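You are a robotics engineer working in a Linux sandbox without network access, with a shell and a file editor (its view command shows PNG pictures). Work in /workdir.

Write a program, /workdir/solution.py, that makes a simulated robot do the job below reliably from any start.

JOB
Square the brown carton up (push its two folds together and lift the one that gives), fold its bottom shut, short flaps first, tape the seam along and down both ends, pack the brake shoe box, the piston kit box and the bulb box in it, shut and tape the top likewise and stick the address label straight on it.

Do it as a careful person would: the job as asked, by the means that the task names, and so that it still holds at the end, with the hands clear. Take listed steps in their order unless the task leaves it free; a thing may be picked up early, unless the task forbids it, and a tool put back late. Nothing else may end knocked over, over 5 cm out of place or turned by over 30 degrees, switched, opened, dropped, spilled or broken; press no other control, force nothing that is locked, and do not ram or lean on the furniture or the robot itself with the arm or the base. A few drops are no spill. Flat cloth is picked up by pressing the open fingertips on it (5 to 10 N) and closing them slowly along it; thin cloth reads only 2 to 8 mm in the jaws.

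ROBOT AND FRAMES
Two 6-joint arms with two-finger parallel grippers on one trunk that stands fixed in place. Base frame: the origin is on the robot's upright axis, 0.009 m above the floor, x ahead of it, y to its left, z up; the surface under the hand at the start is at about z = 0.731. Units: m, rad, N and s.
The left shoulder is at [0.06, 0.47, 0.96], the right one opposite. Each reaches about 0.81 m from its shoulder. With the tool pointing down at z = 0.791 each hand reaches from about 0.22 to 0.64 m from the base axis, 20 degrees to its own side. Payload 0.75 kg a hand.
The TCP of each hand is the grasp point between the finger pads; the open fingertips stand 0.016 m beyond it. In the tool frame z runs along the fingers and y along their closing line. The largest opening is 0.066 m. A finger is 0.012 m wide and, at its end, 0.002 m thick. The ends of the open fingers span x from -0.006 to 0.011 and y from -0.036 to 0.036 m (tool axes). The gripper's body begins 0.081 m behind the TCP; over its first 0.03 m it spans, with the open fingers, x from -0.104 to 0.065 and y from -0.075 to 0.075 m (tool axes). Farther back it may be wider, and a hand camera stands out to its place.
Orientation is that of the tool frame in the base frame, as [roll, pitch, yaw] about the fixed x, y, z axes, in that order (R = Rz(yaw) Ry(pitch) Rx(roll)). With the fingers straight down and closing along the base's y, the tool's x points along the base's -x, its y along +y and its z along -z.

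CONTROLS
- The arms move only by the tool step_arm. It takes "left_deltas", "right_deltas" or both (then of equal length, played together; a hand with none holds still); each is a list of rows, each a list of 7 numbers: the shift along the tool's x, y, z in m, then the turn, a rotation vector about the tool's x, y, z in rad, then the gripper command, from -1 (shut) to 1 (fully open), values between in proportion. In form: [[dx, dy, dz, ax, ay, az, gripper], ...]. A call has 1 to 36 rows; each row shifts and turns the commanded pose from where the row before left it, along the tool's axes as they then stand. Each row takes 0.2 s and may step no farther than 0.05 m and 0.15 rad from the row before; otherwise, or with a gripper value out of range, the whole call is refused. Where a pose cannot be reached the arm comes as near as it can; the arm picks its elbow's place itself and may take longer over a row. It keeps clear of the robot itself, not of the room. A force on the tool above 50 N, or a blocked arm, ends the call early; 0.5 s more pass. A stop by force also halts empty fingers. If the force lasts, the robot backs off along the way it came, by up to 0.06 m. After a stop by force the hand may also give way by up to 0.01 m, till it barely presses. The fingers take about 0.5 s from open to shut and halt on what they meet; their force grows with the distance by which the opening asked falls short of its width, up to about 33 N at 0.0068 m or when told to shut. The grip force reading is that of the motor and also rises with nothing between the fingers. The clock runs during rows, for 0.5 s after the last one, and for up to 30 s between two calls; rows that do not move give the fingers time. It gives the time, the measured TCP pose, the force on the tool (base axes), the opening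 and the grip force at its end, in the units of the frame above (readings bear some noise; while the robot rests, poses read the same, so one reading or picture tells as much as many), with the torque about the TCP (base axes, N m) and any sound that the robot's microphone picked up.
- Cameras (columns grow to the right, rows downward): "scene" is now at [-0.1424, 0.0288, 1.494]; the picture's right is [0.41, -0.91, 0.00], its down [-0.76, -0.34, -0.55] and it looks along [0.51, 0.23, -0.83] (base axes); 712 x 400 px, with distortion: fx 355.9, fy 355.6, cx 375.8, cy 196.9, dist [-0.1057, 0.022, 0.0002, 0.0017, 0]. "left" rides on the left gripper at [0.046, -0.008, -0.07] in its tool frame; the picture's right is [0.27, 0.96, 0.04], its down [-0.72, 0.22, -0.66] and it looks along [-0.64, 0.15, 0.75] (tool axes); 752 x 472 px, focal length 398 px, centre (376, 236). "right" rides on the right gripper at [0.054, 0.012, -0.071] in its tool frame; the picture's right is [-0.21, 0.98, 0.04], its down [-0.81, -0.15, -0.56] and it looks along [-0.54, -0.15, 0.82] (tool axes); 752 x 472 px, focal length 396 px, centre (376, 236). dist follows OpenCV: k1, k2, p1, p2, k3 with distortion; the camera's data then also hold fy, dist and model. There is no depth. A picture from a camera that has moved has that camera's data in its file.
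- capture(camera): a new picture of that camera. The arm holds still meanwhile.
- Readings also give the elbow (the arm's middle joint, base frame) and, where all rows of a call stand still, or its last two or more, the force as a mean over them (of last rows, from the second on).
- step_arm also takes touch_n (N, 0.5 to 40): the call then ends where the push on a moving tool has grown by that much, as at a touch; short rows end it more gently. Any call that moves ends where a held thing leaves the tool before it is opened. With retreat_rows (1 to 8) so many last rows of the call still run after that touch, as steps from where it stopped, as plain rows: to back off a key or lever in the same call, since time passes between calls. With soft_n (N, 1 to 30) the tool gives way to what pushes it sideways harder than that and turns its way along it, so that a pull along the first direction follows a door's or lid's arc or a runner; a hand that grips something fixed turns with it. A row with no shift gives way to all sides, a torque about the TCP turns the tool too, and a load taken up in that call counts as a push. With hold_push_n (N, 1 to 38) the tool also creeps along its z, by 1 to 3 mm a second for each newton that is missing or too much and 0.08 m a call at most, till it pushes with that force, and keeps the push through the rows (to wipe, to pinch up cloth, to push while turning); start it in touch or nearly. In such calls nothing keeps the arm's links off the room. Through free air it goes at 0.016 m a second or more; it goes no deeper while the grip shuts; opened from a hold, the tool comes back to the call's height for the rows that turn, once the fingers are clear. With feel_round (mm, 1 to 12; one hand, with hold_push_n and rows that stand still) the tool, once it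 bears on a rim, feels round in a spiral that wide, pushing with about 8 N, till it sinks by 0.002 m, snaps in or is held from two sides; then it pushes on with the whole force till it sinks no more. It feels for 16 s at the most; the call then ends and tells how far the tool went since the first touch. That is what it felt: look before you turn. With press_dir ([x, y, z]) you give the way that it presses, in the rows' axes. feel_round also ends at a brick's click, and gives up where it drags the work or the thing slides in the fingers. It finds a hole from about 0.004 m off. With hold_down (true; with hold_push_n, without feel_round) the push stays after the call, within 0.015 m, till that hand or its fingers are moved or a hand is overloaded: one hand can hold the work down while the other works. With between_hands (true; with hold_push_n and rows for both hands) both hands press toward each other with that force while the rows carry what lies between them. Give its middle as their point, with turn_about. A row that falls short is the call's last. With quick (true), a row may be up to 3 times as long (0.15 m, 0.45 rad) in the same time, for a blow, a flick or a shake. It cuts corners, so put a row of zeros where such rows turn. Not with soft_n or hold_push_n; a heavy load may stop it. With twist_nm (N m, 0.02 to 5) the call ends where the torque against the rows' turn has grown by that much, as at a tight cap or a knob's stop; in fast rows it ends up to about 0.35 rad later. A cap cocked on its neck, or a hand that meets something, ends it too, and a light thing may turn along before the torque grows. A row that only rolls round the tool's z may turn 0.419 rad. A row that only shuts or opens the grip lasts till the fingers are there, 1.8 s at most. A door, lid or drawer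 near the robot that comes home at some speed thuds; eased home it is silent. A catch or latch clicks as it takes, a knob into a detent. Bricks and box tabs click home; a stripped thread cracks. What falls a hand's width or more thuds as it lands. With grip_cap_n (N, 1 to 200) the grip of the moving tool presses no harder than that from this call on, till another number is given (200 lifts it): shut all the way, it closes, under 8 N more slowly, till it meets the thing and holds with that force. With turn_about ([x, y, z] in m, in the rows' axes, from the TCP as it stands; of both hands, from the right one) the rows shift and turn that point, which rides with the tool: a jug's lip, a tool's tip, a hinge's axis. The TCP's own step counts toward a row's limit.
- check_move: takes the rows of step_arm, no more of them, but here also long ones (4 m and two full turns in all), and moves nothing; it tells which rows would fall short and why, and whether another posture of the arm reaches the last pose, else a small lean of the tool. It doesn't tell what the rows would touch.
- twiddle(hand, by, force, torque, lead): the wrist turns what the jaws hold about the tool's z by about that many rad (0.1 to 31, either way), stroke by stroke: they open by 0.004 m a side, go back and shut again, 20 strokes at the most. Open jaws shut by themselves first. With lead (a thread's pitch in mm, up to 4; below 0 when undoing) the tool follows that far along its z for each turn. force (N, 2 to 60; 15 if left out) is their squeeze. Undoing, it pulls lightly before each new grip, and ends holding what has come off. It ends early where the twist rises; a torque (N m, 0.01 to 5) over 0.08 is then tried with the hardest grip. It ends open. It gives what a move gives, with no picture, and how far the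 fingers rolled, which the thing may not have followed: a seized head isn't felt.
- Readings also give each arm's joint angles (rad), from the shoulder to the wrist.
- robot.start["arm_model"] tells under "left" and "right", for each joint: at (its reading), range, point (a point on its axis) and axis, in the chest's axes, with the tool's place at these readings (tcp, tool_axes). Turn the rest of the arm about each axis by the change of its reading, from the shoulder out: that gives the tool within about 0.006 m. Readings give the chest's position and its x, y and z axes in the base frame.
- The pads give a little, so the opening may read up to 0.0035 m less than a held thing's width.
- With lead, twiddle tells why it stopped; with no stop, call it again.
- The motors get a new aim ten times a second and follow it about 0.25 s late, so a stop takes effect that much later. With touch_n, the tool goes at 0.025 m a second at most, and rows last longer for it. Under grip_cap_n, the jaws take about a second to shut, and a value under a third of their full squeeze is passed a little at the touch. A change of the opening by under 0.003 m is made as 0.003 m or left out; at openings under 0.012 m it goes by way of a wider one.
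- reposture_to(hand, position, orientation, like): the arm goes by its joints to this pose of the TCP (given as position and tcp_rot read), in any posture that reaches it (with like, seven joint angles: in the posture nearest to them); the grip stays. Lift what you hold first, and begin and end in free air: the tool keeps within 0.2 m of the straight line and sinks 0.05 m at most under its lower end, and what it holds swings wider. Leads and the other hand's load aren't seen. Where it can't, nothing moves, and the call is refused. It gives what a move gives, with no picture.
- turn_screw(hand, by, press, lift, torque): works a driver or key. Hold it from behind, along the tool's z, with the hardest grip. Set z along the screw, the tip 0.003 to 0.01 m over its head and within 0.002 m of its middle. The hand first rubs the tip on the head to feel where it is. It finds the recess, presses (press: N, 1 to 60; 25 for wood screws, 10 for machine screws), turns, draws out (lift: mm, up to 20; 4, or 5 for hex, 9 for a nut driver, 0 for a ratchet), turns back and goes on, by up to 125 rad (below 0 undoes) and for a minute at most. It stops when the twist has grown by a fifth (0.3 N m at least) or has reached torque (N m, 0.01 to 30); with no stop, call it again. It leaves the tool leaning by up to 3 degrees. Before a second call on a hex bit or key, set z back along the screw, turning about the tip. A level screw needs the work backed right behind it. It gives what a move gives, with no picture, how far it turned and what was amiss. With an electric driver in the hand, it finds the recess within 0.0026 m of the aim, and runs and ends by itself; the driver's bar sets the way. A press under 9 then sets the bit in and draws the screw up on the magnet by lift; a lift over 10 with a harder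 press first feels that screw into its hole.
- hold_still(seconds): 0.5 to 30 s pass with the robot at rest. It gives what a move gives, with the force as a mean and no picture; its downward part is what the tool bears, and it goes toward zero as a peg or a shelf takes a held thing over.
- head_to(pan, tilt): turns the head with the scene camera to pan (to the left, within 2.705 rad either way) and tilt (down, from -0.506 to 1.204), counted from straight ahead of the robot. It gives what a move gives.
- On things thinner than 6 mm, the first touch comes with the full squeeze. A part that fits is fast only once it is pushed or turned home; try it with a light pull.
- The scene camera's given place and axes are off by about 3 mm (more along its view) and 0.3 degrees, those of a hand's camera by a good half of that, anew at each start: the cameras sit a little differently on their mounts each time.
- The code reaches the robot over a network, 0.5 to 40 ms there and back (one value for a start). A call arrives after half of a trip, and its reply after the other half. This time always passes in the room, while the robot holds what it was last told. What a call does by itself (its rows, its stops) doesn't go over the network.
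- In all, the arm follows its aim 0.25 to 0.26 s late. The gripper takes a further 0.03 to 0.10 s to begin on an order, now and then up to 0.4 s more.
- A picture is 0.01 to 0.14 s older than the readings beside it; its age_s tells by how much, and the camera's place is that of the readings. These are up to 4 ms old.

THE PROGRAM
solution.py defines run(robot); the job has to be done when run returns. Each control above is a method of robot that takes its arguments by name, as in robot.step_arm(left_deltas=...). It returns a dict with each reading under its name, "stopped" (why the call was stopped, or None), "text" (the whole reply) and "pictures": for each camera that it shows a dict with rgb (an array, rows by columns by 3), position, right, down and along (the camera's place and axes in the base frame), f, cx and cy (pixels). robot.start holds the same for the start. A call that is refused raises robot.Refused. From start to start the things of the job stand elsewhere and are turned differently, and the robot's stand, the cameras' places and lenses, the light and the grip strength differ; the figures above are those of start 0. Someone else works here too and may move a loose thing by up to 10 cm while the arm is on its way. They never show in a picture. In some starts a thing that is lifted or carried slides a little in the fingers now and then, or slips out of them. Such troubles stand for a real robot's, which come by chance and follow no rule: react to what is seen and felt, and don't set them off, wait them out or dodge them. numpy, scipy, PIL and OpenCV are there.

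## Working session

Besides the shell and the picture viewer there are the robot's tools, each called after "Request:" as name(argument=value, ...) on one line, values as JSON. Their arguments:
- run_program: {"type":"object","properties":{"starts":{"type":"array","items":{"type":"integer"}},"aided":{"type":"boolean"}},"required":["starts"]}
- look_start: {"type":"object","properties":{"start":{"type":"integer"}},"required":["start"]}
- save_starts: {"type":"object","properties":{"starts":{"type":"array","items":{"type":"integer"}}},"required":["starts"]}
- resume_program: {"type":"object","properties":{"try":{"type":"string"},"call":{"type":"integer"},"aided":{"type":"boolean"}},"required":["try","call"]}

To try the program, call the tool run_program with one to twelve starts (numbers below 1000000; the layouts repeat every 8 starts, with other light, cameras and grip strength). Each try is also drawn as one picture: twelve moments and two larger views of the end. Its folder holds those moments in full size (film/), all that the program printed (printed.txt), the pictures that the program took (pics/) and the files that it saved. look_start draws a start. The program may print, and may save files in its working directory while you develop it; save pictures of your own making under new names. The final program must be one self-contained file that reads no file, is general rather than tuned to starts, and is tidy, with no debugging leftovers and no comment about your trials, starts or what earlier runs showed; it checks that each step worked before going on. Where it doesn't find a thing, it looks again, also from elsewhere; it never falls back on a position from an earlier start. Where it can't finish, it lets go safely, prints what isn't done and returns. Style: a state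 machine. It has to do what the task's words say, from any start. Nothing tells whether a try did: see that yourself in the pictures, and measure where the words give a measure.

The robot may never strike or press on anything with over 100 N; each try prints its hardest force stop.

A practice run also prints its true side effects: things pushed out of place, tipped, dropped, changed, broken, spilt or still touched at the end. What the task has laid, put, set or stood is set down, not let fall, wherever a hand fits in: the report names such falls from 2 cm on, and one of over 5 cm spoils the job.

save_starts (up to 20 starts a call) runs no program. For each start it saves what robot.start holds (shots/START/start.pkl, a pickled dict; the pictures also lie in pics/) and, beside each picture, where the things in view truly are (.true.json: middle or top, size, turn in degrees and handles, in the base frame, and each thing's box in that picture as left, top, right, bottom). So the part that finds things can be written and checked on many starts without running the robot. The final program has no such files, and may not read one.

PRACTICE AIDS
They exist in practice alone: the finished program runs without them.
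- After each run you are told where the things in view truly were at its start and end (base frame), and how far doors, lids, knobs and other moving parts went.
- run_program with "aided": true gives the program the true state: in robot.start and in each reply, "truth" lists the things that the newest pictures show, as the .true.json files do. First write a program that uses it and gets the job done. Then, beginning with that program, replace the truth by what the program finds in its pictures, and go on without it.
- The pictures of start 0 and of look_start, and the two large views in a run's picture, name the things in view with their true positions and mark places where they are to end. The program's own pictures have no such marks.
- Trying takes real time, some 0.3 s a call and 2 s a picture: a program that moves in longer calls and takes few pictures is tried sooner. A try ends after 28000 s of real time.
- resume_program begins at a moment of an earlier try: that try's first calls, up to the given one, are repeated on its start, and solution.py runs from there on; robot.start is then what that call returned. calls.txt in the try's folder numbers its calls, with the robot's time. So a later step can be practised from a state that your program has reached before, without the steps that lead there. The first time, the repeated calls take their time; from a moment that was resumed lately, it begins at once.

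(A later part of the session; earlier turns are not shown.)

```bash
cd /workdir && sed -n 151,247p p/d_job.py; sed -n 552,752p p/d_job.py
```

```text
class Job:
    """A state machine: each state is a method that does one step, checks it and names the next state."""

    def __init__(self, robot):
        self.arms = Arms(robot)
        self.eyes = Eyes(robot, self.arms)
        self.state = 'survey'
        self.upright = False
        self.table = self.carton = self.gun = self.label = None
        self.boxes, self.other_stances, self.fold_height = [], [], 0.0028
        self.gun_place = self.taken_at = self.set_at = None
        self.failed, self.troubles, self.box_tries, self.steps_done = None, Counter(), Counter(), 0

    def run(self):
        while self.state != 'done':
            checkpoint(self)  #D
            try:
                self.state = getattr(self, self.state)()
            except (Trouble, self.arms.robot.Refused) as trouble:
                print(f'{self.state}: {trouble}')
                note(f'TROUBLE {trouble}')  #D
                self.troubles[self.state] += 1
                self.failed = self.failed if self.state == 'recover' else self.state
                self.state = 'recover' if self.troubles['recover'] < 4 else 'give_up'
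        checkpoint(self)  #D

    def recover(self):
        """Frees and parks the hands, and goes back far enough to try the failed step again."""
        arms, clear = self.arms, PARK['left'].p[2] - 0.08
        has_gun = arms.gap['right'] == 0 and arms.width('right') > 0.015
        if self.failed in ('fold_far', 'fold_near'):
            arms.jaws('left', 0.03)
        if has_gun and self.failed in ('tape', 'lift_gun') and self.held_gun().R[1, 2] < -0.95:
            self.lift_gun()
        for hand, laden in (('right', has_gun), ('left', self.taken_at)):
            arms.withdraw(hand, 0 if laden else 0.04, clear + 0.08 * bool(laden))
            if not laden:
                arms.swing(**{hand: arms.aim[hand] * (0.3, 1, 1, 1, 1, 1)})
        if has_gun:
            self.put_gun()
        arms.swing(**PARK)
        if self.failed not in ('lay_label', 'rub_label', 'check_label'):
            self.let_go()
        return STEP_BACK.get(self.failed, self.failed) if self.troubles[self.failed] < 5 else 'give_up'

    def let_go(self):
        """Puts what the left hand holds back where it was taken, and opens the hand."""
        arms, grip, self.taken_at = self.arms, self.taken_at, None
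        if grip and arms.gap['left'] == 0 and (arms.width('left') > 0.02 or not self.boxes):
            grip = replace(grip, gap=None)
            arms.swing(left=grip.back(0.05).moved(Z * 0.06))
            arms.line(0.008, left=grip)
            arms.jaws('left', arms.width('left') + 0.014)
            arms.line(left=grip.back(0.09))
            arms.swing(left=PARK['left'])
        arms.jaws('left', WIDE)

    def give_up(self):
        with suppress(Trouble, self.arms.robot.Refused):
            self.let_go()
        print('Not done: ' + '; '.join(STEPS[self.steps_done:]))
        return 'done'

    def look(self):
        self.carton = self.eyes.follow(self.carton, *self.other_stances)
        return self.carton

    def inspect(self, hand, thing, away=0.24):
        """Looks at a thing closely with a hand's camera."""
        poses = [viewing(hand, thing.p, 0, dip_deg, 0, away) for dip_deg in (70, 60, 50, 40, 33)]
        self.arms.swing(**{hand: roomiest(hand, poses, self.blocks() + self.carton.blocks(), 0.02)})
        return self.eyes.follow(thing, camera=hand)

    def rests_on(self, hand, pose):
        miss = self.arms.pose(hand).p - pose.p
        return abs(miss[2]) < 0.006 and norm(miss) < 0.02

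    def held_gun(self):
        """The gun in the right hand, in the frame of the carton's lid."""
        return self.carton.lid().inverse() @ self.arms.pose('right') @ GUN_GRIP.inverse()

    def label_lies(self, within, within_deg):
        lid, view = self.look().lid(), self.eyes.view()
        label, share = refine(view, search(view, LaidLabel(lid.p, lid.R), range(-9, 10, 3), 0.04))
        log('  laid', I_(1000 * (label.p - lid.p)), deg(heading(lid.R.T @ label.R[:, 0])), share)  #D
        return share > label.likeness and label.near(lid, within, within_deg)

    def blocks(self, but=None):
        return [block for thing in (self.gun, self.label, *self.boxes) if thing is not but for block in thing.blocks()]

    def slide_room(self, box, goal):
        """The least room for a box on its straight way to a goal."""
        blocks = self.blocks(but=box) + self.carton.blocks()
        way = {s: box.solids()[0] + (goal.p - box.p) * s for s in (0.2, 0.4, 0.6, 0.8, 1)}
        margins = [min(distance(hull, block), distance(block, hull)) + 0.008 * (1 - s) for s, hull in way.items() for block in blocks]
        return min(*margins, (goal.p - self.table.p) @ self.table.R[:, 0] - 0.05)

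    def hold_flaps(self):
        """Both long flaps are pressed shut at once; the left hand then spreads its fingers over the seam, which frees the right."""
        arms, carton = self.arms, self.look()

        def push(s, force, off=0.0):
            angles = np.interp(s, [0, 0.9], [CREASED[NEAR] - 4, 90]), np.interp(s, [0, 1], [CREASED[FAR] - 4, 90])
            poses = on_near_flap(carton, angles[0], off), on_far_flap(carton, angles[1], off)
            return {hand: arms.pressing(hand, pose, carton.flap(side, rad(angle)).R[:, 1] * force)
                    for hand, side, angle, pose in zip(HANDS[::-1], (NEAR, FAR), angles, poses)}

        arms.swing(**{hand: [push(0, 0, 0.012)[hand].back(0.06), push(1, 0)[hand]] for hand in HANDS})
        arms.line(**push(0, 0, 0.012))
        arms.line(0.005, **push(0, 1))
        arms.sweep(lambda s: push(s, 1.5 + 3.5 * s), 13)
        arms.line(0.004, right=push(1, 9)['right'])
        note('shut', 'scene', *[I_(1000 * (arms.pose(hand).p - push(1, 0)[hand].p) @ carton.R) for hand in HANDS])  #D
        require(all(self.rests_on(*item) for item in push(1, 0).items()), 'the long flaps have not come down on the short ones')
        self.carton = carton.folded(90, 90, 90, 90)
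        require(self.look().near(carton, 0.015, 7), 'the carton has slid away under the hands')
        carton = self.carton
        spread = on_far_flap(carton, 90, 0, 0.052, 0)
        arms.sweep(lambda s: {'left': arms.pressing('left', on_far_flap(carton, 90, 0, spread.gap * s), -Z * 5)}, 8)
        note('open', 'scene', I_(1000 * (arms.pose('left').p - on_far_flap(carton, 90, 0, 0.052).p) @ carton.R))  #D
        arms.line(0.004, left=arms.pressing('left', spread, -Z * 14))
        note('pressed', 'scene', I_(1000 * (arms.pose('left').p - spread.p) @ carton.R))  #D
        require(self.rests_on('left', spread), 'the long flaps are not held shut')
        arms.line(0.01, right=arms.pose('right').back(0.05).moved(carton.R[:, 0] * 0.02))
        arms.swing(right=arms.aim['right'] - vec(0.6, 0.1, 0, 0, 0, 0))
        arms.swing(right=PARK['right'])
        return 'take_gun'

    def take_gun(self):
        arms, gun = self.arms, self.eyes.follow(self.gun)
        arms.swing(right=gun_grip(gun, 0.034).back(0.2))
        arms.line(right=gun_grip(gun).back(0.09))
        gun = self.eyes.confirm(gun, 'right', 0.015)
        grip = gun_grip(gun)
        arms.line(right=grip.back(0.06))
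        arms.line(0.01, right=grip.back(0.003), rest=2)
        higher = arms.feel_down('right', 5) + GUN_THICKNESS / 2 - gun.p[2]
        note('around', None, round(higher, 4))  #D
        require(abs(higher) < 0.009, 'the fingers have not come down on the table beside the tape gun')
        gun = gun.varied(vec(0, 0, higher, 0))
        arms.line(0.003, right=gun_grip(gun), rest=2)
        note('eased', None)  #D
        if not (self.gun_place and gun.near(self.gun, 0.03, 15)):
            self.gun_place = self.gun = gun
        require(0.015 < arms.jaws('right', 0) < 0.025, 'the jaws have missed the handle of the tape gun')
        arms.load['right'] = (GUN_GRIP.inverse().at(*GUN_BALANCE), GUN_WEIGHT)
        arms.sweep(lambda s: {'right': gun_raised(gun, s, GUN_PICK)}, 22)
        require(arms.width('right') > 0.015, 'the tape gun has slipped out')
        return 'right_gun'

    def swing_gun(self, *poses):
        """Takes the gun to the first of the poses; it is turned high up, since it may hang low."""
        target = best_posture('right', list(poses))
        if self.arms.aim['right'][4] < 0:
            for posture in WRIST_FLIP[::-1]:
                self.arms.swing(right=posture)
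        for roll in (self.arms.aim['right'][5], target[5]):
            log('  inhand', inhand(self))  #D
            self.arms.swing(right=vec(*GUN_ALOFT, roll))
        log('  inhand', inhand(self))  #D
        self.arms.swing(right=list(poses))

    def right_gun(self):
        """Its weight may have swivelled the gun in the jaws: the hand turns back while the gun's side rests against the carton."""
        arms, carton = self.arms, self.look()
        first = roomiest('right', [gun_beside(carton, 1, off, 0.03) for off in (0.06, 0.045, 0.035)], [], 0.02)
        self.swing_gun(first, gun_beside(carton, 0))
        arms.line(0.01, right=gun_beside(carton, 1, 0.005))
        note('beside', 'right', inhand(self))  #D
        arms.sweep(lambda s: {'right': gun_beside(carton, 1 - s)}, 20, rest=3)
        note('righted', 'right', inhand(self))  #D
        arms.line(right=gun_beside(carton, 0, 0.015, 0.01))
        arms.line(right=gun_beside(carton, 0, 0.02, 0.1))
        log('  inhand', inhand(self))  #D
        for posture in WRIST_FLIP:  # the gun hangs plumb all along this way, so it stays as it is in the jaws
            arms.swing(right=posture)
        return 'tape'

    def tape(self):
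        """Rolls up the right end, along the seam and down the left end, and tips the gun onto its blade to cut."""
        arms, lid = self.arms, self.look().lid()
        u, w = lid.R[:, 0], lid.R[:, 1]
        end, top = LENGTH / 2 + CARD + ROLLER_RADIUS, ROLLER_RADIUS
        bias, now = np.zeros(3), [end + 0.03, 0.03, -30, 0, 0]

        def at(along, height, lean_deg, push_u, push_z):
            seam = lid.moved(lid.R @ bias)
            grip = gun_at(seam, along, height, lean_deg) @ GUN_GRIP
            return {'right': arms.pressing('right', grip, u * push_u + Z * push_z, seam.at(along, 0, height))}

        def roller():
            return self.held_gun().at(*GUN_ROLLER)

        def roll(*key, step=0.005, rest=1, feel=None):
            count = 1 + int(max(norm(np.subtract(key, now)[:2]) / step, abs(key[2] - now[2]) / 3))
            arms.sweep(lambda s: at(*mix(now, key, s)), count, rest)
            now[:] = key
            TAPE.append(f"{I_([key[0]*1000, key[1]*1000])}>{I_(roller() * 1000 - vec(key[0], 0, key[1]) * 1000)}{'!' * (arms.width('right') > 0.02)}{''.join(w[0] for w in ' '.join(SPY.snd).split())}{trueroller(self)}"); SPY.snd = []  #D
            require(arms.width('right') < 0.024 and abs(roller()[0] - key[0] - bias[0]) < 0.02, 'the roller has caught on the carton')
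            if feel is not None:
                bias[feel] = np.clip((roller() - vec(key[0], 0, key[1]))[feel], -0.013, 0.013)

        def first_lean(height):
            """As steep as leaves the tape roll clear of the table."""
            return np.interp(lid.p[2] + height - self.table.p[2], [0.064, 0.125], [-59, -87])

        def aside():
            return roller_aside(self.eyes.view('left'), lid.at(now[0], 0, now[1]), w)

        def hang(per_opening):
            """How far the roller has sunk because a weak grip has been pried open."""
            return np.clip(per_opening * (arms.width('right') - width - 0.0003), 0, 0.025)

        def press_left_end(height):
            height += hang(14)
            roll(-end, height, steepest_lean(lid, height, arms.misreading('right')), 5.5, 0, rest=3, feel=0)

        arms.swing(right=[gun_at(lid, *key) @ GUN_GRIP for key in (now[:3], (end, -0.04, -70), (0, 0, 10), (-end, -0.04, 60))])
        miss = aside()
        require(miss is not None and abs(miss) < 0.033, 'the tape gun does not hang straight in the jaws')
        askew = miss - np.clip(miss, -0.008, 0.008)
        bias[1] = ROLLER_DRIFT - 0.7 * miss - 0.3 * askew
        roll(end + 0.02, -0.041, first_lean(-0.041), 0, 0, step=0.015)
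        width = arms.width('right')
        for height in (-0.043, -0.04, -0.026, -0.012, -0.003):
            sunk = hang(20)
            roll(end - sunk / 10, height + sunk, first_lean(height) - deg(sunk / 0.2), -5, 0, rest=3, feel=0)
            bias[1] += askew / 8
        roll(end + 0.004, top + 0.02, -45, 0, 0)
        bias[0] /= 2
        for along, over in ((0.101, 0.02), (0.086, 0.008)):
            roll(along + 0.002, top + over, 5, 0, 0)
            bias[1] -= 0.7 * (aside() or 0)
            roll(along, top, 5, 0, -6, rest=3, feel=2)
        for along in (0.075, 0.05):
            bias[1] -= 0.7 * (aside() or 0)
            roll(along, top, 5, 0, -8, feel=2)
        bias[1] -= 0.7 * (aside() or 0)
        arms.line(0.01, left=arms.pose('left').moved(Z * 0.04 - u * 0.01))
        arms.swing(left=steady(lid, 0.03))
        arms.line(0.005, left=arms.pressing('left', steady(lid, 0), -Z * 16))
        note('hold')  #D
        for along in (0, -0.06, -0.095):
            bias[1] += ROLLER_DRIFT / 3
            roll(along, top, 8, 0, -9, feel=2)
        note('try')  #D
        roll(now[0] - roller()[0] - 0.105, top, 8, 0, -9, rest=2)
        roll(min(-0.108, roller()[0]), top + 0.002, 20, 0, 0)
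        bias[:] = 0.003 - 0.5 * bias[2], bias[1], 0.3 * bias[2]
        roll(-end - 0.017, top, 50, 0, -1)
        arms.line(0.005, left=arms.pressing('left', steady(lid, 0), -Z * 20))
        roll(-end - 0.017, -0.005, steepest_lean(lid, -0.009, arms.misreading('right')), 0, 0)
        width, rips = arms.width('right'), arms.sounds['rip']
        for first in (-0.009, -0.003, 0.003):
            if arms.sounds['rip'] == rips:  # the tape is heard unrolling once it has taken round the corner
                for height in (first, first - 0.002, -0.031):
                    press_left_end(height)
        press_left_end(-0.05)
        note('end', 'scene', now[2])  #D
        roll(-end, now[1], 30, 3, 0, rest=3)
        return 'lift_gun'

    def lift_gun(self):
        """Takes the gun off the carton from wherever its roller is, and then the left hand."""
        arms, lid, gun = self.arms, self.carton.lid(), self.held_gun()
        along, _, height = gun.at(*GUN_ROLLER)
        keys = [(along, height, deg(np.arcsin(gun.R[0, 0]))), (1.22 * along, height + 0.004, -200 * along),
                (1.35 * along, 0.06, -120 * along), (0.1, 0.1, 0)]
        for a, b in zip(keys, keys[1:]):
            arms.sweep(lambda s: {'right': gun_at(lid, *mix(a, b, s)) @ GUN_GRIP}, 12)
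        arms.line(0.01, left=arms.pose('left').moved(Z * 0.05))
        return 'put_gun'

    def put_gun(self):
        """Between its two uses the gun lies a little aside if it is in the way; in the end it is back in its place."""
        arms, span = self.arms, np.vstack(self.gun_place.blocks())[:, 1]
        aside = np.clip(span.max() + 0.35, 0, max(0.04, span.min() + 0.49))
        self.gun = self.gun_place if self.upright else self.gun_place.varied(vec(0, -aside, 0, 0))
        arms.swing(left=PARK['left'])
        self.swing_gun(gun_raised(self.gun, 1, GUN_GRIP))
        arms.sweep(lambda s: {'right': gun_raised(self.gun, 1 - s, GUN_GRIP)}, 22, rest=2)
        arms.jaws('right', 0.034)
        arms.line(right=gun_grip(self.gun).back(0.2))
        arms.swing(right=PARK['right'])
        return 'check_tape'

    def check_tape(self):
        arms, lid = self.arms, self.look().lid()
        on_top = tape_runs(self.eyes.view(), lid.at(-0.102, 0, 0), lid.at(0.102, 0, 0), lid.R[:, 1])
        edges = {hand: lid.at(SIDE[hand] * (LENGTH / 2 + CARD), 0, 0) for hand in HANDS}
        arms.swing(**{hand: viewing(hand, edges[hand] - Z * 0.03, aside_deg, 38, 0, 0.22) for hand, aside_deg in zip(HANDS, (0, 50))})
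        on_ends = [tape_runs(self.eyes.view(hand), edge - Z * 0.01, edge - Z * 0.032, lid.R[:, 1]) for hand, edge in edges.items()]
        arms.swing(**PARK)
        require(on_top and all(on_ends), 'the tape does not run along the whole seam and down both ends')
        self.steps_done += 1
        return 'take_label' if self.upright else 'tip_over'

    def tip_over(self):
```

```bash
cd /workdir && grep -n "def " p/c_eyes.py && sed -n '/def roller_aside/,/^    def [a-z_]*(/p;/def tape_runs/,$p' p/c_eyes.py
```

```text
12:    def __init__(self, name, picture, arms, mount_error):
24:    def place(self, arms, mount_error):
30:    def project(self, points):
38:    def on_level(self, pixel, z):
43:    def cover(self, solids):
50:    def ignore(self, solids, margin=5):
53:    def tint(self, thing):
61:    def paleness(self, points, colour='b'):
67:    def outline(self, solids):
90:    def edges(self, thing, reach):
115:    def misfit(self, corners):
119:def sample(image, pixels, **options):
123:def solve(misfit, x, scale):
134:def search(view, thing, turns_deg, radius):
160:def refine(view, thing, *more_views):
167:    def misfit(values):
178:def match(view, box):
188:    def placed(values):
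191:    def unlikeness(values):
205:def locate(view, thing):
211:def find_carton(view):
218:def table_edge(view, middle):
220:    def colours(points):
229:    def contrast(frame):
237:def roller_aside(view, middle, axis):
248:def tape_runs(view, start, end, across):
257:def shows_inside(view, carton, box):
264:def label_hangs(view, lid):
273:    def __init__(self, robot, arms):
277:    def view(self, camera='scene'):
281:    def face(self, point=None, attempt=0):
285:    def follow(self, *guesses, camera='scene', masks=()):
304:    def confirm(self, thing, camera='scene', within=0.01):
311:    def find_rest(self, carton):
323:    def calibrate(self, views, carton):
329:        def assume(values):
337:        def misfits(values):
def roller_aside(view, middle, axis):
    """How far to the side of its place the roller is seen, by the tape that runs over it; None if it is not seen."""
    face = middle + ROLLER_RADIUS * axes(axis, view.camera.p - middle)[:, 0]
    paleness = view.paleness(face + np.outer(np.arange(-64, 65) / 1000, axis))
    paleness = np.clip(paleness / np.percentile(paleness, 22), 1, 1.5)
    contrast = np.convolve(paleness, np.r_[[0.1] * 5, [-1 / 49] * 49, [0.1] * 5], 'valid')
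    aside = np.average(np.arange(-35, 36) / 1000, weights=np.maximum(contrast - contrast.max() + 0.1, 0))
    log('  aside', round(aside * 1000), round(contrast.max(), 2))  #D
    return aside if contrast.max() > 0.15 else None


def tape_runs(view, start, end, across):
def tape_runs(view, start, end, across):
    """Whether a line is taped all along."""
    """Whether a line is taped all along."""
    line = np.linspace(start, end, 2 + int(norm(end - start) / 0.006))
    line = np.linspace(start, end, 2 + int(norm(end - start) / 0.006))
    paleness = view.paleness(line[:, None] + np.outer(np.linspace(-0.05, 0.05, 21), across), 'g')
    paleness = view.paleness(line[:, None] + np.outer(np.linspace(-0.05, 0.05, 21), across), 'g')
    share = np.median(paleness[:, 8:13], axis=1) / np.median(paleness[:, np.r_[:3, -3:0]])
    share = np.median(paleness[:, 8:13], axis=1) / np.median(paleness[:, np.r_[:3, -3:0]])
    log('  tape', I_(share * 100))  #D
    log('  tape', I_(share * 100))  #D
    return np.all(share < 0.955)
    return np.all(share < 0.955)




def shows_inside(view, carton, box):
def shows_inside(view, carton, box):
    """Whether a box's colour is seen in the far half of the open carton."""
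    """Whether a box's colour is seen in the far half of the open carton."""
    inside = view.cover([solid(carton, (0, 0.03, -0.005), (0.2, 0.08, 0))]) > 0
    inside = view.cover([solid(carton, (0, 0.03, -0.005), (0.2, 0.08, 0))]) > 0
    log('  inside', box.name, np.percentile(view.tint(box)[inside], 97))  #D
    log('  inside', box.name, np.percentile(view.tint(box)[inside], 97))  #D
    return np.percentile(view.tint(box)[inside], 97) > BOXES[box.name].least_tint
    return np.percentile(view.tint(box)[inside], 97) > BOXES[box.name].least_tint




def label_hangs(view, lid):
def label_hangs(view, lid):
    """Whether something white hangs just over the lid's middle."""
    """Whether something white hangs just over the lid's middle."""
    label, card = (np.median(view.paleness(np.linspace(lid.at(*a), lid.at(*b), 15)))
    label, card = (np.median(view.paleness(np.linspace(lid.at(*a), lid.at(*b), 15)))
                   for a, b in (((0, 0, 0.05), (0.04, 0, 0.025)), ((0.03, -0.06, 0), (0.1, -0.06, 0))))
                   for a, b in (((0, 0, 0.05), (0.04, 0, 0.025)), ((0.03, -0.06, 0), (0.1, -0.06, 0))))
    log('  hangs', label, card)  #D
    log('  hangs', label, card)  #D
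    return label > 1.2 * card
    return label > 1.2 * card




class Eyes:
class Eyes:
    def __init__(self, robot, arms):
    def __init__(self, robot, arms):
        self.robot, self.arms = robot, arms
        self.mount_error = {camera: np.zeros(6) for camera in CAMERAS}

    def view(self, camera='scene'):
        self.arms.reply = {**self.arms.reply, **self.robot.capture(camera=camera)}
        return View(camera, self.arms.reply['pictures'][camera], self.arms, self.mount_error[camera])

    def face(self, point=None, attempt=0):
        """Turns the head to a point, or straight ahead."""
        self.arms.reply = self.robot.head_to(pan=0.0 if point is None else float(heading(point)), tilt=(0.95, 0.85, 1.05)[attempt % 3])

    def follow(self, *guesses, camera='scene', masks=()):
        """The guess that fits best, as it stands now; what is not where it was is sought, also with the head turned."""
        thing = guesses[0]
        for attempt in range(3 if camera == 'scene' else 1):
            if attempt:
                self.face(thing.p, attempt)
            view = self.view(camera)
            view.ignore(masks, 3)
            fits = [(*refine(view, guess), guess) for guess in guesses]
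            if max(fit[1] for fit in fits) < 0.85:
                fits += [(*locate(view, guess), guess) for guess in guesses]
            found, share, _ = max(fits, key=lambda fit: fit[1] - 2 * min(0.06, norm(fit[0].p - fit[2].p)) * (len(guesses) > 1))
            seen(thing, found, share)  #D
            if attempt:
                self.face()
            if share > thing.likeness:
                return found
        raise Trouble(f'the {thing.name} is not to be seen as it should stand')

    def confirm(self, thing, camera='scene', within=0.01):
        """Makes sure, just before a touch, that nobody has moved the thing, and gives it as seen now."""
        found, share = refine(self.view(camera), thing)
        seen(thing, found, share, 'confirm')  #D
        require(share > 0.8 * thing.likeness and norm(found.p - thing.p) < within, f'the {thing.name} has moved')
        return found

    def find_rest(self, carton):
        """The table's front edge, the gun, the label and the boxes; each is masked once it is found."""
        middle, masks, things = vec(*carton.p[:2], carton.wall(NEAR).p[2] - CARD / 2), carton.solids(), []
        for guess in (Gun(middle + vec(0.03, -0.35, GUN_THICKNESS / 2), np.eye(3)),
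                      *[Box(middle + vec(0.05, 0.3, 0), np.eye(3), 1.0, name) for name in BOXES],
                      Label(middle + vec(0.2, 0.33, FEEDER_HEIGHT), np.eye(3))):
            things.append(self.follow(guess, masks=masks))
            masks += things[-1].blocks()
        view = self.view()
        view.ignore([*masks, DECK + Z * 0.05])
        return table_edge(view, middle), things[0], things[-1], things[1:-1]

    def calibrate(self, views, carton):
        """Finds the errors of the arms and cameras and the flat carton's place that explain all the views."""
        arms, found = self.arms, []
        asked = {hand: arms.aim[hand] - arms.offset[hand] for hand in HANDS}
        spread = np.r_[OFFSET_SPREAD, OFFSET_SPREAD, SEAT_SPREAD, SEAT_SPREAD, MOUNT_SPREAD.ravel(), 0.02, 0.02, 0.015, 0.05]

        def assume(values):
            errors = (values * spread)[:-4].reshape(-1, 6)
            arms.offset, self.mount_error = dict(zip(HANDS, errors)), dict(zip(CAMERAS, errors[4:]))
            arms.seat = {hand: nudge(error, SHOULDER[hand]) for hand, error in zip(HANDS, errors[2:])}
            for view in views:
                view.place(arms, self.mount_error[view.name])
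            return carton.varied((values * spread)[-4:])

        def misfits(values):
            corners = np.vstack(assume(values).solids())
            return [edges.misfit(corners) for edges in found]

        x = np.zeros(len(spread))
        for reach in (50, 30, 16, 8, 4, 2):
            moved = assume(x)
            found = [view.edges(moved, reach if view.name in HANDS else min(reach, 8)) for view in views]
            x = solve(lambda values: np.concatenate(misfits(values)), x, reach / 3)
        shares = [np.sum(np.abs(misfit) < 1.5) / max(20, edges.sought) for misfit, edges in zip(misfits(x), found)]
        arms.aim = {hand: asked[hand] + arms.offset[hand] for hand in HANDS}
        return assume(x), shares
```

```bash
cd /workdir && cat t/ay.py; python3 t/ay.py 144; cat LT; sed -n 55,66p p/c_eyes.py; cat p/z_dev.py | sed -n 1,85p
```

```text
import re,glob,sys
for d in sorted(sum([glob.glob(f'/workdir/runs/{r}_*') for r in sys.argv[1:]],[])):
    o=[]
    for b in re.findall(r'== \d+ tape call.*?(?=\n==)',open(d+'/log.txt').read(),re.S):
        a=[int(x) for x in re.findall(r'aside (-?\d+)',b)];k=re.findall(r'(-?\d+),-?\d+>-?\d+,(-?\d+),(-?\d+)',b)
        if len(a)==6 and len(k)>15: o.append(' '.join(str(x) for x in [a[0]]+[x-int(y[1]) for x,y in zip(a[1:],[k[7],k[9],k[10],k[11],k[12]])]))
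    print(d[-3:],' | '.join(o))
101 15 10 9 6 3 -4 | 9 1 -2 -4 -7 -10
104 10 3 1 0 -5 -10 | 5 3 2 -1 -8 -15 | 7 4 3 0 -4 -10 | 15 3 1 -1 -8 -15 | 6 4 3 -1 -5 -8
106 0 -2 -4 -7 -8 -9 | 1 4 1 -2 -7 -8
110 -1 0 -2 -3 -4 -6 | 7 -4 -5 -7 -7 -7
112 3 3 3 3 2 2 | 1 -1 -1 -1 -2 -1
113 4 -1 -2 -2 -7 -8 | 5 -2 -4 -7 -10 -11
114 5 2 2 1 -3 -3 | 1 -2 -1 -2 -4 -4
115 3 3 2 1 0 -1 | 0 -2 -1 -1 -3 -2
116 9 9 7 5 1 -8 | 12 4 -1 -2 -10 -16
119 2 1 -1 -2 -5 -5 | 0 -7 -9 -10 -14 -13
t51 6 11 11 11 10 5 | 3 -3 -1 -4 -5 -7
t52 8 9 9 6 1 -6 | 7 11 8 6 2 -7 | 6 8 7 4 0 -8 | 6 -3 -3 -6 -10 -11
#!/bin/bash
# true roller track of a -w roller run
f=runs/$1*/log.txt
grep -E "around|eased|beside|righted|TROUBLE|Error" $f | sed -E 's/\| sq.*droop[-0-9]+ c/c/; s/ h-?[0-9]+,[^ ]*//' | cut -c1-150; grep aside $f | awk '{printf "%s ",$2}'; echo
grep -E "[0-9]>" $f | sed -E 's/^ *(roll)? *//; s/ yaw-?[0-9]+//; s/ F[-0-9,]+\]/]/' | paste - - -
        if thing.name not in self.tints:
            tint = np.float32(self.rgb @ thing.colour) / (cv2.blur(self.rgb.sum(2), (thing.surround, thing.surround)) + 30)
            span = 1 + 2 * int(thing.print_size * self.lens[0, 0] / norm(thing.p - self.camera.p) / 2)
            self.tints[thing.name] = cv2.morphologyEx(tint, cv2.MORPH_CLOSE, cv2.getStructuringElement(cv2.MORPH_ELLIPSE, (span, span)))
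        return self.tints[thing.name]

    def paleness(self, points, colour='b'):
        """The blue or green that is seen at points, over the red; the tape has less of both than the card."""
        pixels = self.project(points.reshape(-1, 3))
        red, other = (sample(self.rgb[..., plane], pixels, order=1).reshape(points.shape[:-1]) for plane in (0, 'rgb'.index(colour)))
        return (other + 1) / (red + 1)

import pickle, base64, traceback, time, zlib
np.set_printoptions(precision=4,suppress=True,linewidth=200)
DEVOFF={0:[[0.32,0,-0.45,-0.54,1.11,-2.83],[-1.31,-0.1,-0.1,3.11,0.6,-1.52]],3:[[0.56,-0.14,0.57,-0.97,-1.76,-2.38],[0.9,-0.33,0.94,-0.86,-3.14,3.08]]}
def log(*a):
    with open('log.txt','a') as f: print(*a,file=f)
I_=lambda v:','.join(str(int(round(x))) for x in v)
class Spy:
    def __init__(s,robot): s.r=robot;s.start=robot.start;s.Refused=robot.Refused;s.n=DEV['call'];s.shots=[];s.T={};s.seen={};s.moved=set();s.saves=[];s.trace=[];s.job=None;s.snd=[]
    def __getattr__(s,name):
        def f(**k):
            r=getattr(s.r,name)(**k);s.n+=1
            if name=='capture':
                a=s.job.arms;p=dict(r['pictures'][k['camera']]);p['rgb']=cv2.imencode('.png',p['rgb'])[1].ravel()
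                s.shots.append(dict(cam=k['camera'],tag=s.job.state,pic=p,off=dict(a.offset),seat=plain(a.seat),err=dict(s.job.eyes.mount_error),job=plain({k:v for k,v in s.job.__dict__.items() if k not in('arms','eyes')}),r={k:v for k,v in {**a.reply,**r}.items() if k not in('pictures','truth')},truth=r.get('truth'),n=s.n))
                s.seen={t['name'].replace('brown carton ',''):t for t in r.get('truth') or []};s.T.update(s.seen)
            else:
                s.moved|={h for h in HANDS if h+'_deltas' in k}
                s.trace.append((s.n,s.job.state,{h:(s.job.arms.aim[h]-s.job.arms.offset[h],s.job.arms.command(h),s.job.arms.lead[h],0,h+'_deltas' in k) for h in HANDS},{k:v for k,v in r.items() if k not in('pictures','truth')}))
                if r.get('stopped'): log('  STOP',s.n,r['stopped'])
                s.snd+=[l[7:] for l in r['text'].split('\n') if l.startswith('heard')]
                ex=[l for l in r['text'].split('\n') if not any(k in l for k in('time_s','_position','tcp_rot','_force','mean force','torque:','gripper_w','joint angles','elbow:','chest','head pan','joints allow','stops so','stopped in','heard'))]
                if ex and name!='check_move': log('  note',s.n,ex)
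            return r
        return f
def note(tag='',cam='scene',*more):
    a=SPY.job.arms;T=SPY.seen if cam=='' else {}
    if cam and DEV['pics']: SPY.capture(camera=cam);SPY.shots[-1]['tag']=tag;T=SPY.seen
    log(' ',f'[{len(SPY.shots)-1}]' if cam is not None else '',tag,*[f"{h[0]}({I_(a.pose(h).p*1000)}) lag({I_(a.lag(h)*1000)}) F({I_(a.reply[h+'_force'])}) w{a.width(h)*1000:.0f}" for h in HANDS if h in SPY.moved],'|',
        *['sq%.0f'%(180-t['now'] if 'back' in n else t['now']) for n,t in T.items() if 'wall' in n][:1],*sorted(f"{''.join(w[0] for w in n.split()[1::-1])}{t['now']:.0f}" for n,t in T.items() if 'flap' in n and abs(t['now'])>1.5 and not(SPY.job.upright and 'bottom' in n and t['now']>88)),
        *[f"{n[:3]}({I_(vec(*T[n]['centre'])*1000)}){T[n].get('yaw',0):.0f}/{T[n].get('tilt','')}" for n in DEV['watch'] if n in T],*pivot(T),*SPY.snd,*more);SPY.moved=set();SPY.snd=[]
def pivot(T):
    a=SPY.job.arms;t=T.get('red tape gun')
    if t and a.load['right'][1]:
        h=(a.pose('right')@GUN_GRIP.inverse()).R.T@(vec(*t['centre'])-vec(*t['handles'][0]));yield 'droop%.0f'%deg(np.arctan2(-h[2],h[0]))
def seen(g,f,share,*more):
    SPY.shots[-1].update(guess=plain(g),found=plain(f),tag='look '+f.name)
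    note(f"look {f.name[:5]}({I_([*f.p*1000,deg(heading(f.R[:,0]))])}) by({I_([*(f.p-g.p)[:2]*1000,deg(wrap(heading(f.R[:,0])-heading(g.R[:,0])))])}) {I_(deg(np.ravel(f.shape)))} {share:.2f}",'',*more)
TAPE=[]
def gunrel(job):
    SPY.capture(camera='scene');SPY.shots.pop();T=SPY.seen;t=T.get('red tape gun');R=job.carton.lid().R
    if not t or 'brown carton' not in T: return ''
    c=vec(*T['brown carton']['centre']);g=job.arms.pose('right')@GUN_GRIP.inverse()
    return f"c{np.round((c-job.carton.p)@R*1000,1)} g{np.round((vec(*t['centre'])-c)@R*1000,1)} h{np.round((vec(*t['handles'][0])-c)@R*1000,1)} tq{job.arms.reply['right_wrist_torque']@R[:,1]:.2f}"
def trueroller(job):
    if 'roller' not in DEV['watch']: return ''
    SPY.capture(camera='scene');SPY.shots.pop();t=SPY.seen.get('red tape gun');L=job.carton.lid();C=SPY.T['brown carton']
    if not t: return '[?]'
    ends=[vec(*x['centre']) for n,x in SPY.seen.items() if n in [f"{e} {'top' if job.upright else 'bottom'} flap" for e in('left','right')]]
    if len(ends)==2: d=(ends[0]-ends[1])*(1,1,0);SPY.L=Pose((ends[0]+ends[1])/2+Z*.0055,turn(Z,heading(d*np.sign(d[0]))))
    L=getattr(SPY,'__dict__').get('L',L).inverse();c,h=(L.at(*p) for p in (t['centre'],t['handles'][0]));y=c[1]+(c-h)[1]*1.6;sw=deg((c-h)[1]/.088)
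    c,h=complex(*c[::2]),complex(*h[::2]);k=(c-h)/complex(.088,.017);r=c+k/abs(k)*complex(.141,-.05)
    return f"[{r.real*1e3:.0f},{y*1e3:.0f},{r.imag*1e3:.0f} s{sw:.0f} yaw{deg(np.arcsin(job.held_gun().R[0,2])):.0f} w{job.arms.width('right')*1e4:.0f} F{I_(job.arms.reply['right_force']@job.carton.lid().R)}]\n"
def inhand(job):
    if 'roller' not in DEV['watch']: return ''
    SPY.capture(camera='right');SPY.shots.pop();t=SPY.seen.get('red tape gun')
    if not t: SPY.capture(camera='scene');SPY.shots.pop();t=SPY.seen.get('red tape gun')
    if not t: return '[?]'
    L=job.arms.pose('right').inverse();c,h=(L.at(*p) for p in (t['centre'],t['handles'][0]));d=c-h;a=np.arctan2(d[2],d[0]);k=-complex(c[0],c[2])*np.exp(-1j*a)
    return f"c{I_(c*1000)} h{I_(h*1000)} droop{deg(a):.0f} tcp({k.real*1e3:.1f},{-k.imag*1e3:.1f}) w{job.arms.width('right')*1e3:.1f}"
def checkpoint(job):
    if TAPE: log('  roll',*TAPE);TAPE.clear()
    d={k:v for k,v in job.__dict__.items() if k not in('arms','eyes')}
    SPY.saves.append((job.state,SPY.n,pickle.dumps((plain(d),plain({k:v for k,v in job.arms.__dict__.items() if k not in('robot','reply')}),plain({k:v for k,v in job.eyes.__dict__.items() if k not in('robot','arms')}),SPY.T)),{k:v for k,v in job.arms.reply.items() if k!='pictures'}))
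    log(f"== {len(SPY.saves)-1} {job.state} call {SPY.n} t={job.arms.reply['time_s']:.0f}")
    if len(SPY.saves)>DEV['count'] or sum(job.troubles.values())>DEV['troubles'] or (len(SPY.saves)>1 and job.state==DEV['stop']): raise KeyboardInterrupt
def plain(v):
    if hasattr(v,'__dataclass_fields__'): return ('@',type(v).__name__,plain(v.__dict__))
    if isinstance(v,dict): return {k:plain(x) for k,x in v.items()}
    return [plain(x) for x in v] if isinstance(v,list) else v
def rich(v):
    if isinstance(v,tuple) and len(v)==3 and isinstance(v[0],str) and v[0]=='@': return globals()[v[1]](**rich(v[2]))
    if isinstance(v,dict): return {k:rich(x) for k,x in v.items()}
    return [rich(x) for x in v] if isinstance(v,list) else v
def run(robot):
    global SPY
    SPY=Spy(robot);job=SPY.job=Job(SPY)
    if DEV['saved']:
        a,b,c,SPY.T=pickle.loads(base64.b64decode(DEV['saved']));job.__dict__.update(rich(a));job.arms.__dict__.update(rich(b));job.eyes.__dict__.update(rich(c))
    if DEV['state']: job.state=DEV['state']
    job.troubles=Counter()
    job.box_tries=Counter(job.box_tries);job.arms.sounds=Counter(job.arms.sounds)
    try: job.run()
    except KeyboardInterrupt: pass
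    except Exception: log(traceback.format_exc()[-700:]);print('EXCEPTION')
    pickle.dump(SPY.shots,open('log.pkl','wb'));pickle.dump((SPY.saves,SPY.trace),open('saves.pkl','wb'))
```

```bash
cd /workdir && for f in runs/1[34]*/log.txt; do if grep -q " s-\?[0-9]* yaw" $f; then echo $f; grep -E "^ *(roll)? *-(9[0-9]|1[01][0-9]),1[0-9]>" $f | sed -E 's/ yaw-?[0-9]+//; s/ F[-0-9,]+\]/]/' | paste - - - | cut -c1-200; fi; done | tail -60; grep -n "LENGTH *[,=]" p/b_things.py | head -3; grep -n "ROLLER_RADIUS *[,=]" p/b_things.py | head
```

```text
runs/145_start104/log.txt
 -95,12>6,18,-3r[-85,-9,13 s-4 w184]	 -111,12>5,17,-3[-102,-14,13 s-6 w184]	 -108,14>-1,16,-3r[-112,14,12 s2 w186]
runs/146_start104/log.txt
 -95,12>9,12,-1r[-89,-15,14 s-3 w186]	 -114,12>-1,8,-10r[-122,-14,4 s-3 w186]	 -115,14>1,10,0[-123,-5,13 s-0 w186]
3:LENGTH, WIDTH, HEIGHT, CARD, FLAP = 0.22, 0.15, 0.101, 0.004, 0.0755
11:LABEL_LENGTH, LABEL_WIDTH, FEEDER_HEIGHT = 0.114, 0.076, 0.0755
140:        for side, length in enumerate((LENGTH, WIDTH) * 2):
8:GUN_ROLLER, ROLLER_RADIUS, GUN_THICKNESS = vec(0.141, -0.05, 0), 0.0125, 0.058
```

```bash
cd /workdir && grep -E "^  roll|  tape |TROUBLE" runs/144_start52/log.txt | cut -c1-900; echo; grep -E "^  roll" runs/144_start{51,116,101}/log.txt | sed -E 's/.* (-95,12>)/\1/' | cut -c1-500
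```

```text
  roll 146,-41>1,-1,-2 126,-43>-3,-2,-4r 126,-40>-4,-2,-3 126,-26>-4,-2,-5r 126,-12>-4,-2,-4 126,-3>-5,-2,-5r 130,32>-4,-1,0 103,32>-3,-2,0 101,12>-1,-8,-4r 88,20>-3,-6,-3 86,12>0,-8,-5r 75,12>3,-6,-4 50,12>2,-3,-6r 0,12>2,6,-5rr -60,12>3,7,-5rr -95,12>4,9,-5r -109,12>-6,4,-16 -114,14>-3,8,-8 -144,12>4,5,-5 -144,-5>5,11,-3 -126,-9>10,12,-1r -126,-10>11,11,1 -126,-30>11,7,-4 -126,-47>11,7,-2 -126,-47>14,8,1s
  tape 81,80,81,80,80,80,81,80,80,81,81,81,81,81,80,81,81,80,81,80,80,80,80,80,80,80,81,81,81,81,81,81,81,80,81
  tape 80,80,98,99,99
  tape 87,87,87,86,86
  [52] TROUBLE the tape does not run along the whole seam and down both ends l(330,350,1119) lag(0,0,1) F(-1,0,-7) w66 r(330,-348,1121) lag(0,-2,-1) F(3,1,-2) w66 |
  roll 146,-41>0,0,-1 126,-43>-1,-1,-1r 126,-40>-2,-1,-4 126,-26>-2,-1,-4r 126,-12>-2,-1,-4 126,-3>-2,-1,-4r 130,32>-2,0,0 103,32>0,-1,1 101,12>0,-8,-2r 88,20>0,-7,1 86,12>1,-8,-2r 75,12>4,-6,-2 50,12>4,-3,-3r 0,12>3,5,-4rr -60,12>4,7,-3rr -95,12>4,10,-4r -109,12>-5,6,-14 -114,14>-3,8,-5 -144,12>3,7,-5 -144,-5>5,10,-2 -126,-9>9,11,0r -126,-11>9,11,2 -126,-30>10,7,-5 -126,-47>9,6,-4 -126,-47>12,8,2s
  tape 81,81,80,80,80,80,80,80,80,80,80,80,80,80,80,80,80,80,80,80,80,80,81,80,80,80,81,81,80,80,80,80,80,80,81
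  tape 79,80,96,100,99
  tape 87,86,87,87,86
  [69] TROUBLE the tape does not run along the whole seam and down both ends l(330,349,1120) lag(0,1,0) F(-1,-1,-7) w66 r(330,-350,1122) lag(0,0,-2) F(3,1,-3) w66 |
  roll 146,-41>0,1,-3 126,-43>-3,-1,-3 126,-40>-3,-1,-2r 126,-26>-4,-1,-4r 126,-12>-4,-1,-5 126,-3>-4,0,-5r 130,32>-4,0,1 103,32>-2,1,1 101,12>-1,-7,-3r 88,20>-1,-6,-1 86,12>1,-6,-3r 75,12>3,-5,-4 50,12>3,0,-4r 0,12>5,6,-4rr -60,12>3,7,-5rr -95,12>4,10,-5r -109,12>-6,6,-15 -115,14>-3,9,-5 -144,12>3,5,-7 -144,-5>5,11,-3 -126,-9>8,12,-1r -126,-11>9,11,0r -126,-30>10,8,-2r -126,-49>9,6,-2 -126,-49>12,9,1s
  tape 80,80,81,80,80,80,80,80,81,81,81,81,81,80,80,80,80,80,80,80,80,80,80,80,80,80,80,80,80,81,80,80,80,80,80,81
  tape 81,80,81,81,80
  tape 87,86,86,87,87
  roll 146,-41>1,1,-2 126,-43>-6,-3,-1 126,-40>-8,0,1r 126,-22>-11,-1,-4! 124,13>-8,1,-11!r 124,22>-5,1,-10! 130,32>-4,1,-1 103,32>-2,1,2 101,12>-1,0,-4r 88,20>-1,3,-2 86,12>1,1,-5r 75,12>2,6,-5 50,12>2,10,-5r 0,12>5,11,-5r -60,12>3,12,-5rr -95,12>4,14,-5r -109,12>4,14,-6r -108,14>-1,15,-7 -144,12>6,13,-5 -144,-5>6,17,-2 -126,-9>10,17,0 -126,-8>12,16,0r -126,-25>19,15,-1!r -126,-30>20,14,-2!r -126,-30>20,14,-2!
  tape 80,80,80,80,80,80,80,80,80,80,80,80,80,80,80,80,80,81,80,80,80,80,80,80,79,79,80,80,80,80,80,80,80,80,79,80
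  tape 82,80,82,81,81
  tape 85,85,86,85,85

-95,12>5,0,-1r -110,12>-5,-5,-12 -114,14>0,-1,1 -144,12>1,-2,-4 -144,-5>4,1,-2 -126,-9>6,2,0r -126,-11>6,1,2 -126,-31>6,-1,1r -126,-50>7,-3,2 -126,-50>9,-1,5s
-95,12>7,12,-2r -112,12>6,11,-2r -108,14>-1,10,-3 -144,12>4,9,-5 -144,-5>5,13,-3 -126,-9>11,9,-18r -126,-1>17,11,-14! -126,-6>19,15,-1! -126,-25>22,12,2! -126,-25>22,12,-2!
-95,12>3,10,-2r -108,12>5,12,-3 -108,14>-2,9,-4 -144,12>2,9,-7 -144,-5>3,11,-4 -126,-9>8,12,-2r -126,-11>10,11,0 -126,-24>12,9,-3r -126,-43>13,8,-4 -126,-43>20,11,1!
-95,12>3,21,-5r -108,12>3,21,-6r -108,14>-2,21,-8 -144,12>3,19,-6 -144,-5>5,21,-6 -126,-9>9,23,0 -126,-10>12,21,-2r -126,-24>19,22,-1! -126,-28>20,21,0! -126,-28>19,20,-1!
-95,12>8,7,1r -113,12>7,6,1r -108,14>3,7,0 -144,12>1,5,-5 -144,-5>4,9,-4 -126,-9>3,10,1r -126,-11>4,8,-3r -126,-31>4,6,-1r -126,-50>4,3,-1 -126,-50>9,9,6
-95,12>8,14,4r -113,12>10,15,3r -108,14>2,14,3 -144,12>-2,12,-4 -144,-5>0,16,0 -126,-9>2,17,3 -126,-1>6,18,1!r -126,-7>8,16,1! -126,-25>11,15,2! -126,-25>16,14,1!
```

```bash
cd /workdir && cat t/h.py; cat ed.py; cat mk2
```

```text
import sys,types,pickle,glob,json,time,os,numpy as np
m=types.ModuleType('sol');sys.modules['sol']=m
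exec(compile(''.join(open(f).read() for f in sorted(glob.glob('/workdir/p/*.py'))),'s','exec'),m.__dict__);from sol import *
sys.path.insert(0,'/workdir/t');from mont import mont
class Fake:
    def __init__(s,r): s.start=r
def rundir(r): return sorted(glob.glob('/workdir/runs/'+r+'*'))[-1]
def shots(r): return pickle.load(open((r if '/' in r else rundir(r))+'/log.pkl','rb'))
from scipy.optimize import least_squares
def mkview(l,off=None,err=None,seat=None):
    a=Arms(Fake(l['r']));p=dict(l['pic'])
    if p['rgb'].ndim==1: p['rgb']=cv2.imdecode(p['rgb'],1)
    off=l.get('off') if off is None else off;err=l.get('err') if err is None else err
    if off: a.offset=off
    a.seat=seat or rich(l.get('seat')) or a.seat
    v=View(l['cam'],p,a,err[l['cam']] if err else np.zeros(6));v.raw=p['rgb'];return v
def draw(v,*things,crop=None,s=1,reach=3):
    im=v.raw[...,::-1].copy();im[v.blind>0]=im[v.blind>0]*0.7+np.array([50,0,0]);im=cv2.resize(im,None,fx=s,fy=s,interpolation=cv2.INTER_CUBIC if s>1 else cv2.INTER_AREA)
    for t in things:
        W,N=v.outline(t.solids())
        for p in v.project(W@np.vstack(t.solids())): cv2.circle(im,tuple(np.int32((p+.5)*s)),1,(0,0,255),-1)
        for p in v.edges(t,reach).pixels: cv2.circle(im,tuple(np.int32((p+.5)*s)),1,(0,255,0),-1)
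    if crop:
        c=np.int32(v.project(things[0].p)*s);w,h=np.int32(np.array(crop)*s);im=cv2.getRectSubPix(im,(int(w),int(h)),(float(c[0]),float(c[1])))
    return im
def flat_truth(T):
    T={t['name'].replace('brown carton ',''):t for t in T} if isinstance(T,list) else T
    u=level(rad(T['brown carton']['yaw']));u*=-np.sign(u[1]);R=np.column_stack([u,Z,np.cross(u,Z)])
    return Carton(vec(*T['brown carton']['centre'])+R@(level(rad(2))*0.075+Y*0.002),R,rad([2,0,0,0,0,0]))
def diff(a,b,per=np.pi): return f"d({I_((a.p-b.p)*1000)}) {deg(wrap(heading(a.R[:,0])-heading(b.R[:,0]),per)):.1f}"
def final(r,i=-1):
    sv,tr=pickle.load(open(rundir(r)+'/saves.pkl','rb'));a,b,c,T=pickle.loads(sv[i][2]);return rich(a),rich(b),rich(c),T
def cal76(n):
    "views, carton, and truth moved into the calibrated frame"
    off,err,seat,c=pickle.load(open('/workdir/t/cal76.pkl','rb'))[n];c=rich(c);L=shots(f'076_start{n}');V=[mkview(l,off,err,rich(seat)) for l in L];T=final(f'076_start{n}')[3]
    for v,l in zip(V,L): v.tag=l['tag']
    T={**json.load(open('/workdir/t/extra.json'))[str(n)],**T};t=flat_truth(T);G=Pose(c.p,c.R)@Pose(t.p,t.R).inverse()
    return V,c,{k:G@Pose(vec(*x['centre']),turn(Z,rad(x['yaw']))) for k,x in T.items() if x.get('yaw') is not None and 'centre' in x},T
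def wire(v,solids,im=None,col=(0,255,0)):
    im=v.raw[...,::-1].copy() if im is None else im
    for s in solids: cv2.polylines(im,[cv2.convexHull(np.int32(v.project(s)*16))],True,col,1,cv2.LINE_AA,4)
    return im
def cut(im,c,w,h,s=1): return cv2.resize(cv2.getRectSubPix(im,(w,h),tuple(map(float,c))),None,fx=s,fy=s,interpolation=cv2.INTER_CUBIC)
def grid(ims,n): ims=ims+[ims[0]*0]*(-len(ims)%n);cv2.imwrite('/workdir/t/a.png',np.vstack([np.hstack(ims[i:i+n]) for i in range(0,len(ims),n)]))
def gauge(L):
    "map from the true frame into the calibrated one, for a run that began with the survey"
    i=[i for i,l in enumerate(L) if l['tag']=='look carton'][0];c=rich(L[i]['job'])['carton'];t=flat_truth([t for l in L[:i+1] for t in l['truth']])
    return Pose(c.p,c.R)@Pose(t.p,t.R).inverse()
def ed(f,*pairs):
    f='/workdir/p/'+f;s=open(f).read()
    for a,b in zip(pairs[::2],pairs[1::2]):
        assert s.count(a)==1,(s.count(a),a);s=s.replace(a,b)
    open(f,'w').write(s)
def put(f,text):
    "replace the def (or class) that text begins with, up to the next one at the same level"
    import re
    f='/workdir/p/'+f;s=open(f).read();text=text.strip('\n');head=re.match(r' *(def|class) \w+[(:]',text).group(0);ind=len(head)-len(head.lstrip())
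    assert s.count('\n'+head)==1,head
    i=s.index('\n'+head)+1;m=re.search(r'\n+(?=\n {0,%d}\S)'%ind,s[i:]);j=i+m.start() if m else len(s.rstrip('\n'))
    open(f,'w').write(s[:i]+text+s[j:])
#!/usr/bin/env python3
# mk2 [-r RUN -i SAVE] [-state S] [-stop S] [-n count] [-w watch,..] [-q] [-final]
import argparse,glob,pickle,base64,re
ap=argparse.ArgumentParser()
for o in('-r','-state','-stop'): ap.add_argument(o)
ap.add_argument('-i',type=int,default=-1);ap.add_argument('-n',type=int,default=999);ap.add_argument('-t',type=int,default=0);ap.add_argument('-w',default='brown carton');ap.add_argument('-q',action='store_true');ap.add_argument('-final',action='store_true')
a=ap.parse_args();F=sorted(glob.glob('/workdir/p/*.py'))
if a.final: s=''.join(l for f in F if 'dev' not in f for l in open(f) if not l.rstrip().endswith('#D')).rstrip()+'\n'
else:
    D=dict(troubles=a.t,call=0,saved=None,state=a.state,stop=a.stop,count=a.n,watch=a.w.split(','),pics=not a.q,reply=None)
    if a.r:
        run=sorted(glob.glob('/workdir/runs/'+a.r+'*'))[-1];st,n,blob,r=pickle.load(open(run+'/saves.pkl','rb'))[0][a.i]
        D.update(call=n,saved=base64.b64encode(blob).decode());pickle.dump(r,open('/tmp/reply.pkl','wb'));print('resume',run.split('/')[-1],'call',n,st)
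    s=''.join(open(f).read() for f in F)+f'DEV={D!r}\n'
open('/workdir/solution.py','w').write(s);compile(s,'solution.py','exec')
import dis,builtins,types,sys
m=types.ModuleType('chk');sys.modules['chk']=m;c=compile(s,'solution.py','exec');exec(c,m.__dict__)
def walk(c):
    for i in dis.get_instructions(c):
        if i.opname=='LOAD_GLOBAL' and i.argval not in m.__dict__ and not hasattr(builtins,i.argval) and i.argval!='SPY': print('UNDEFINED',i.argval,'in',c.co_name)
    for k in c.co_consts:
        if isinstance(k,types.CodeType): walk(k)
walk(c);print('built',len(s.split('\n')),'lines')
```

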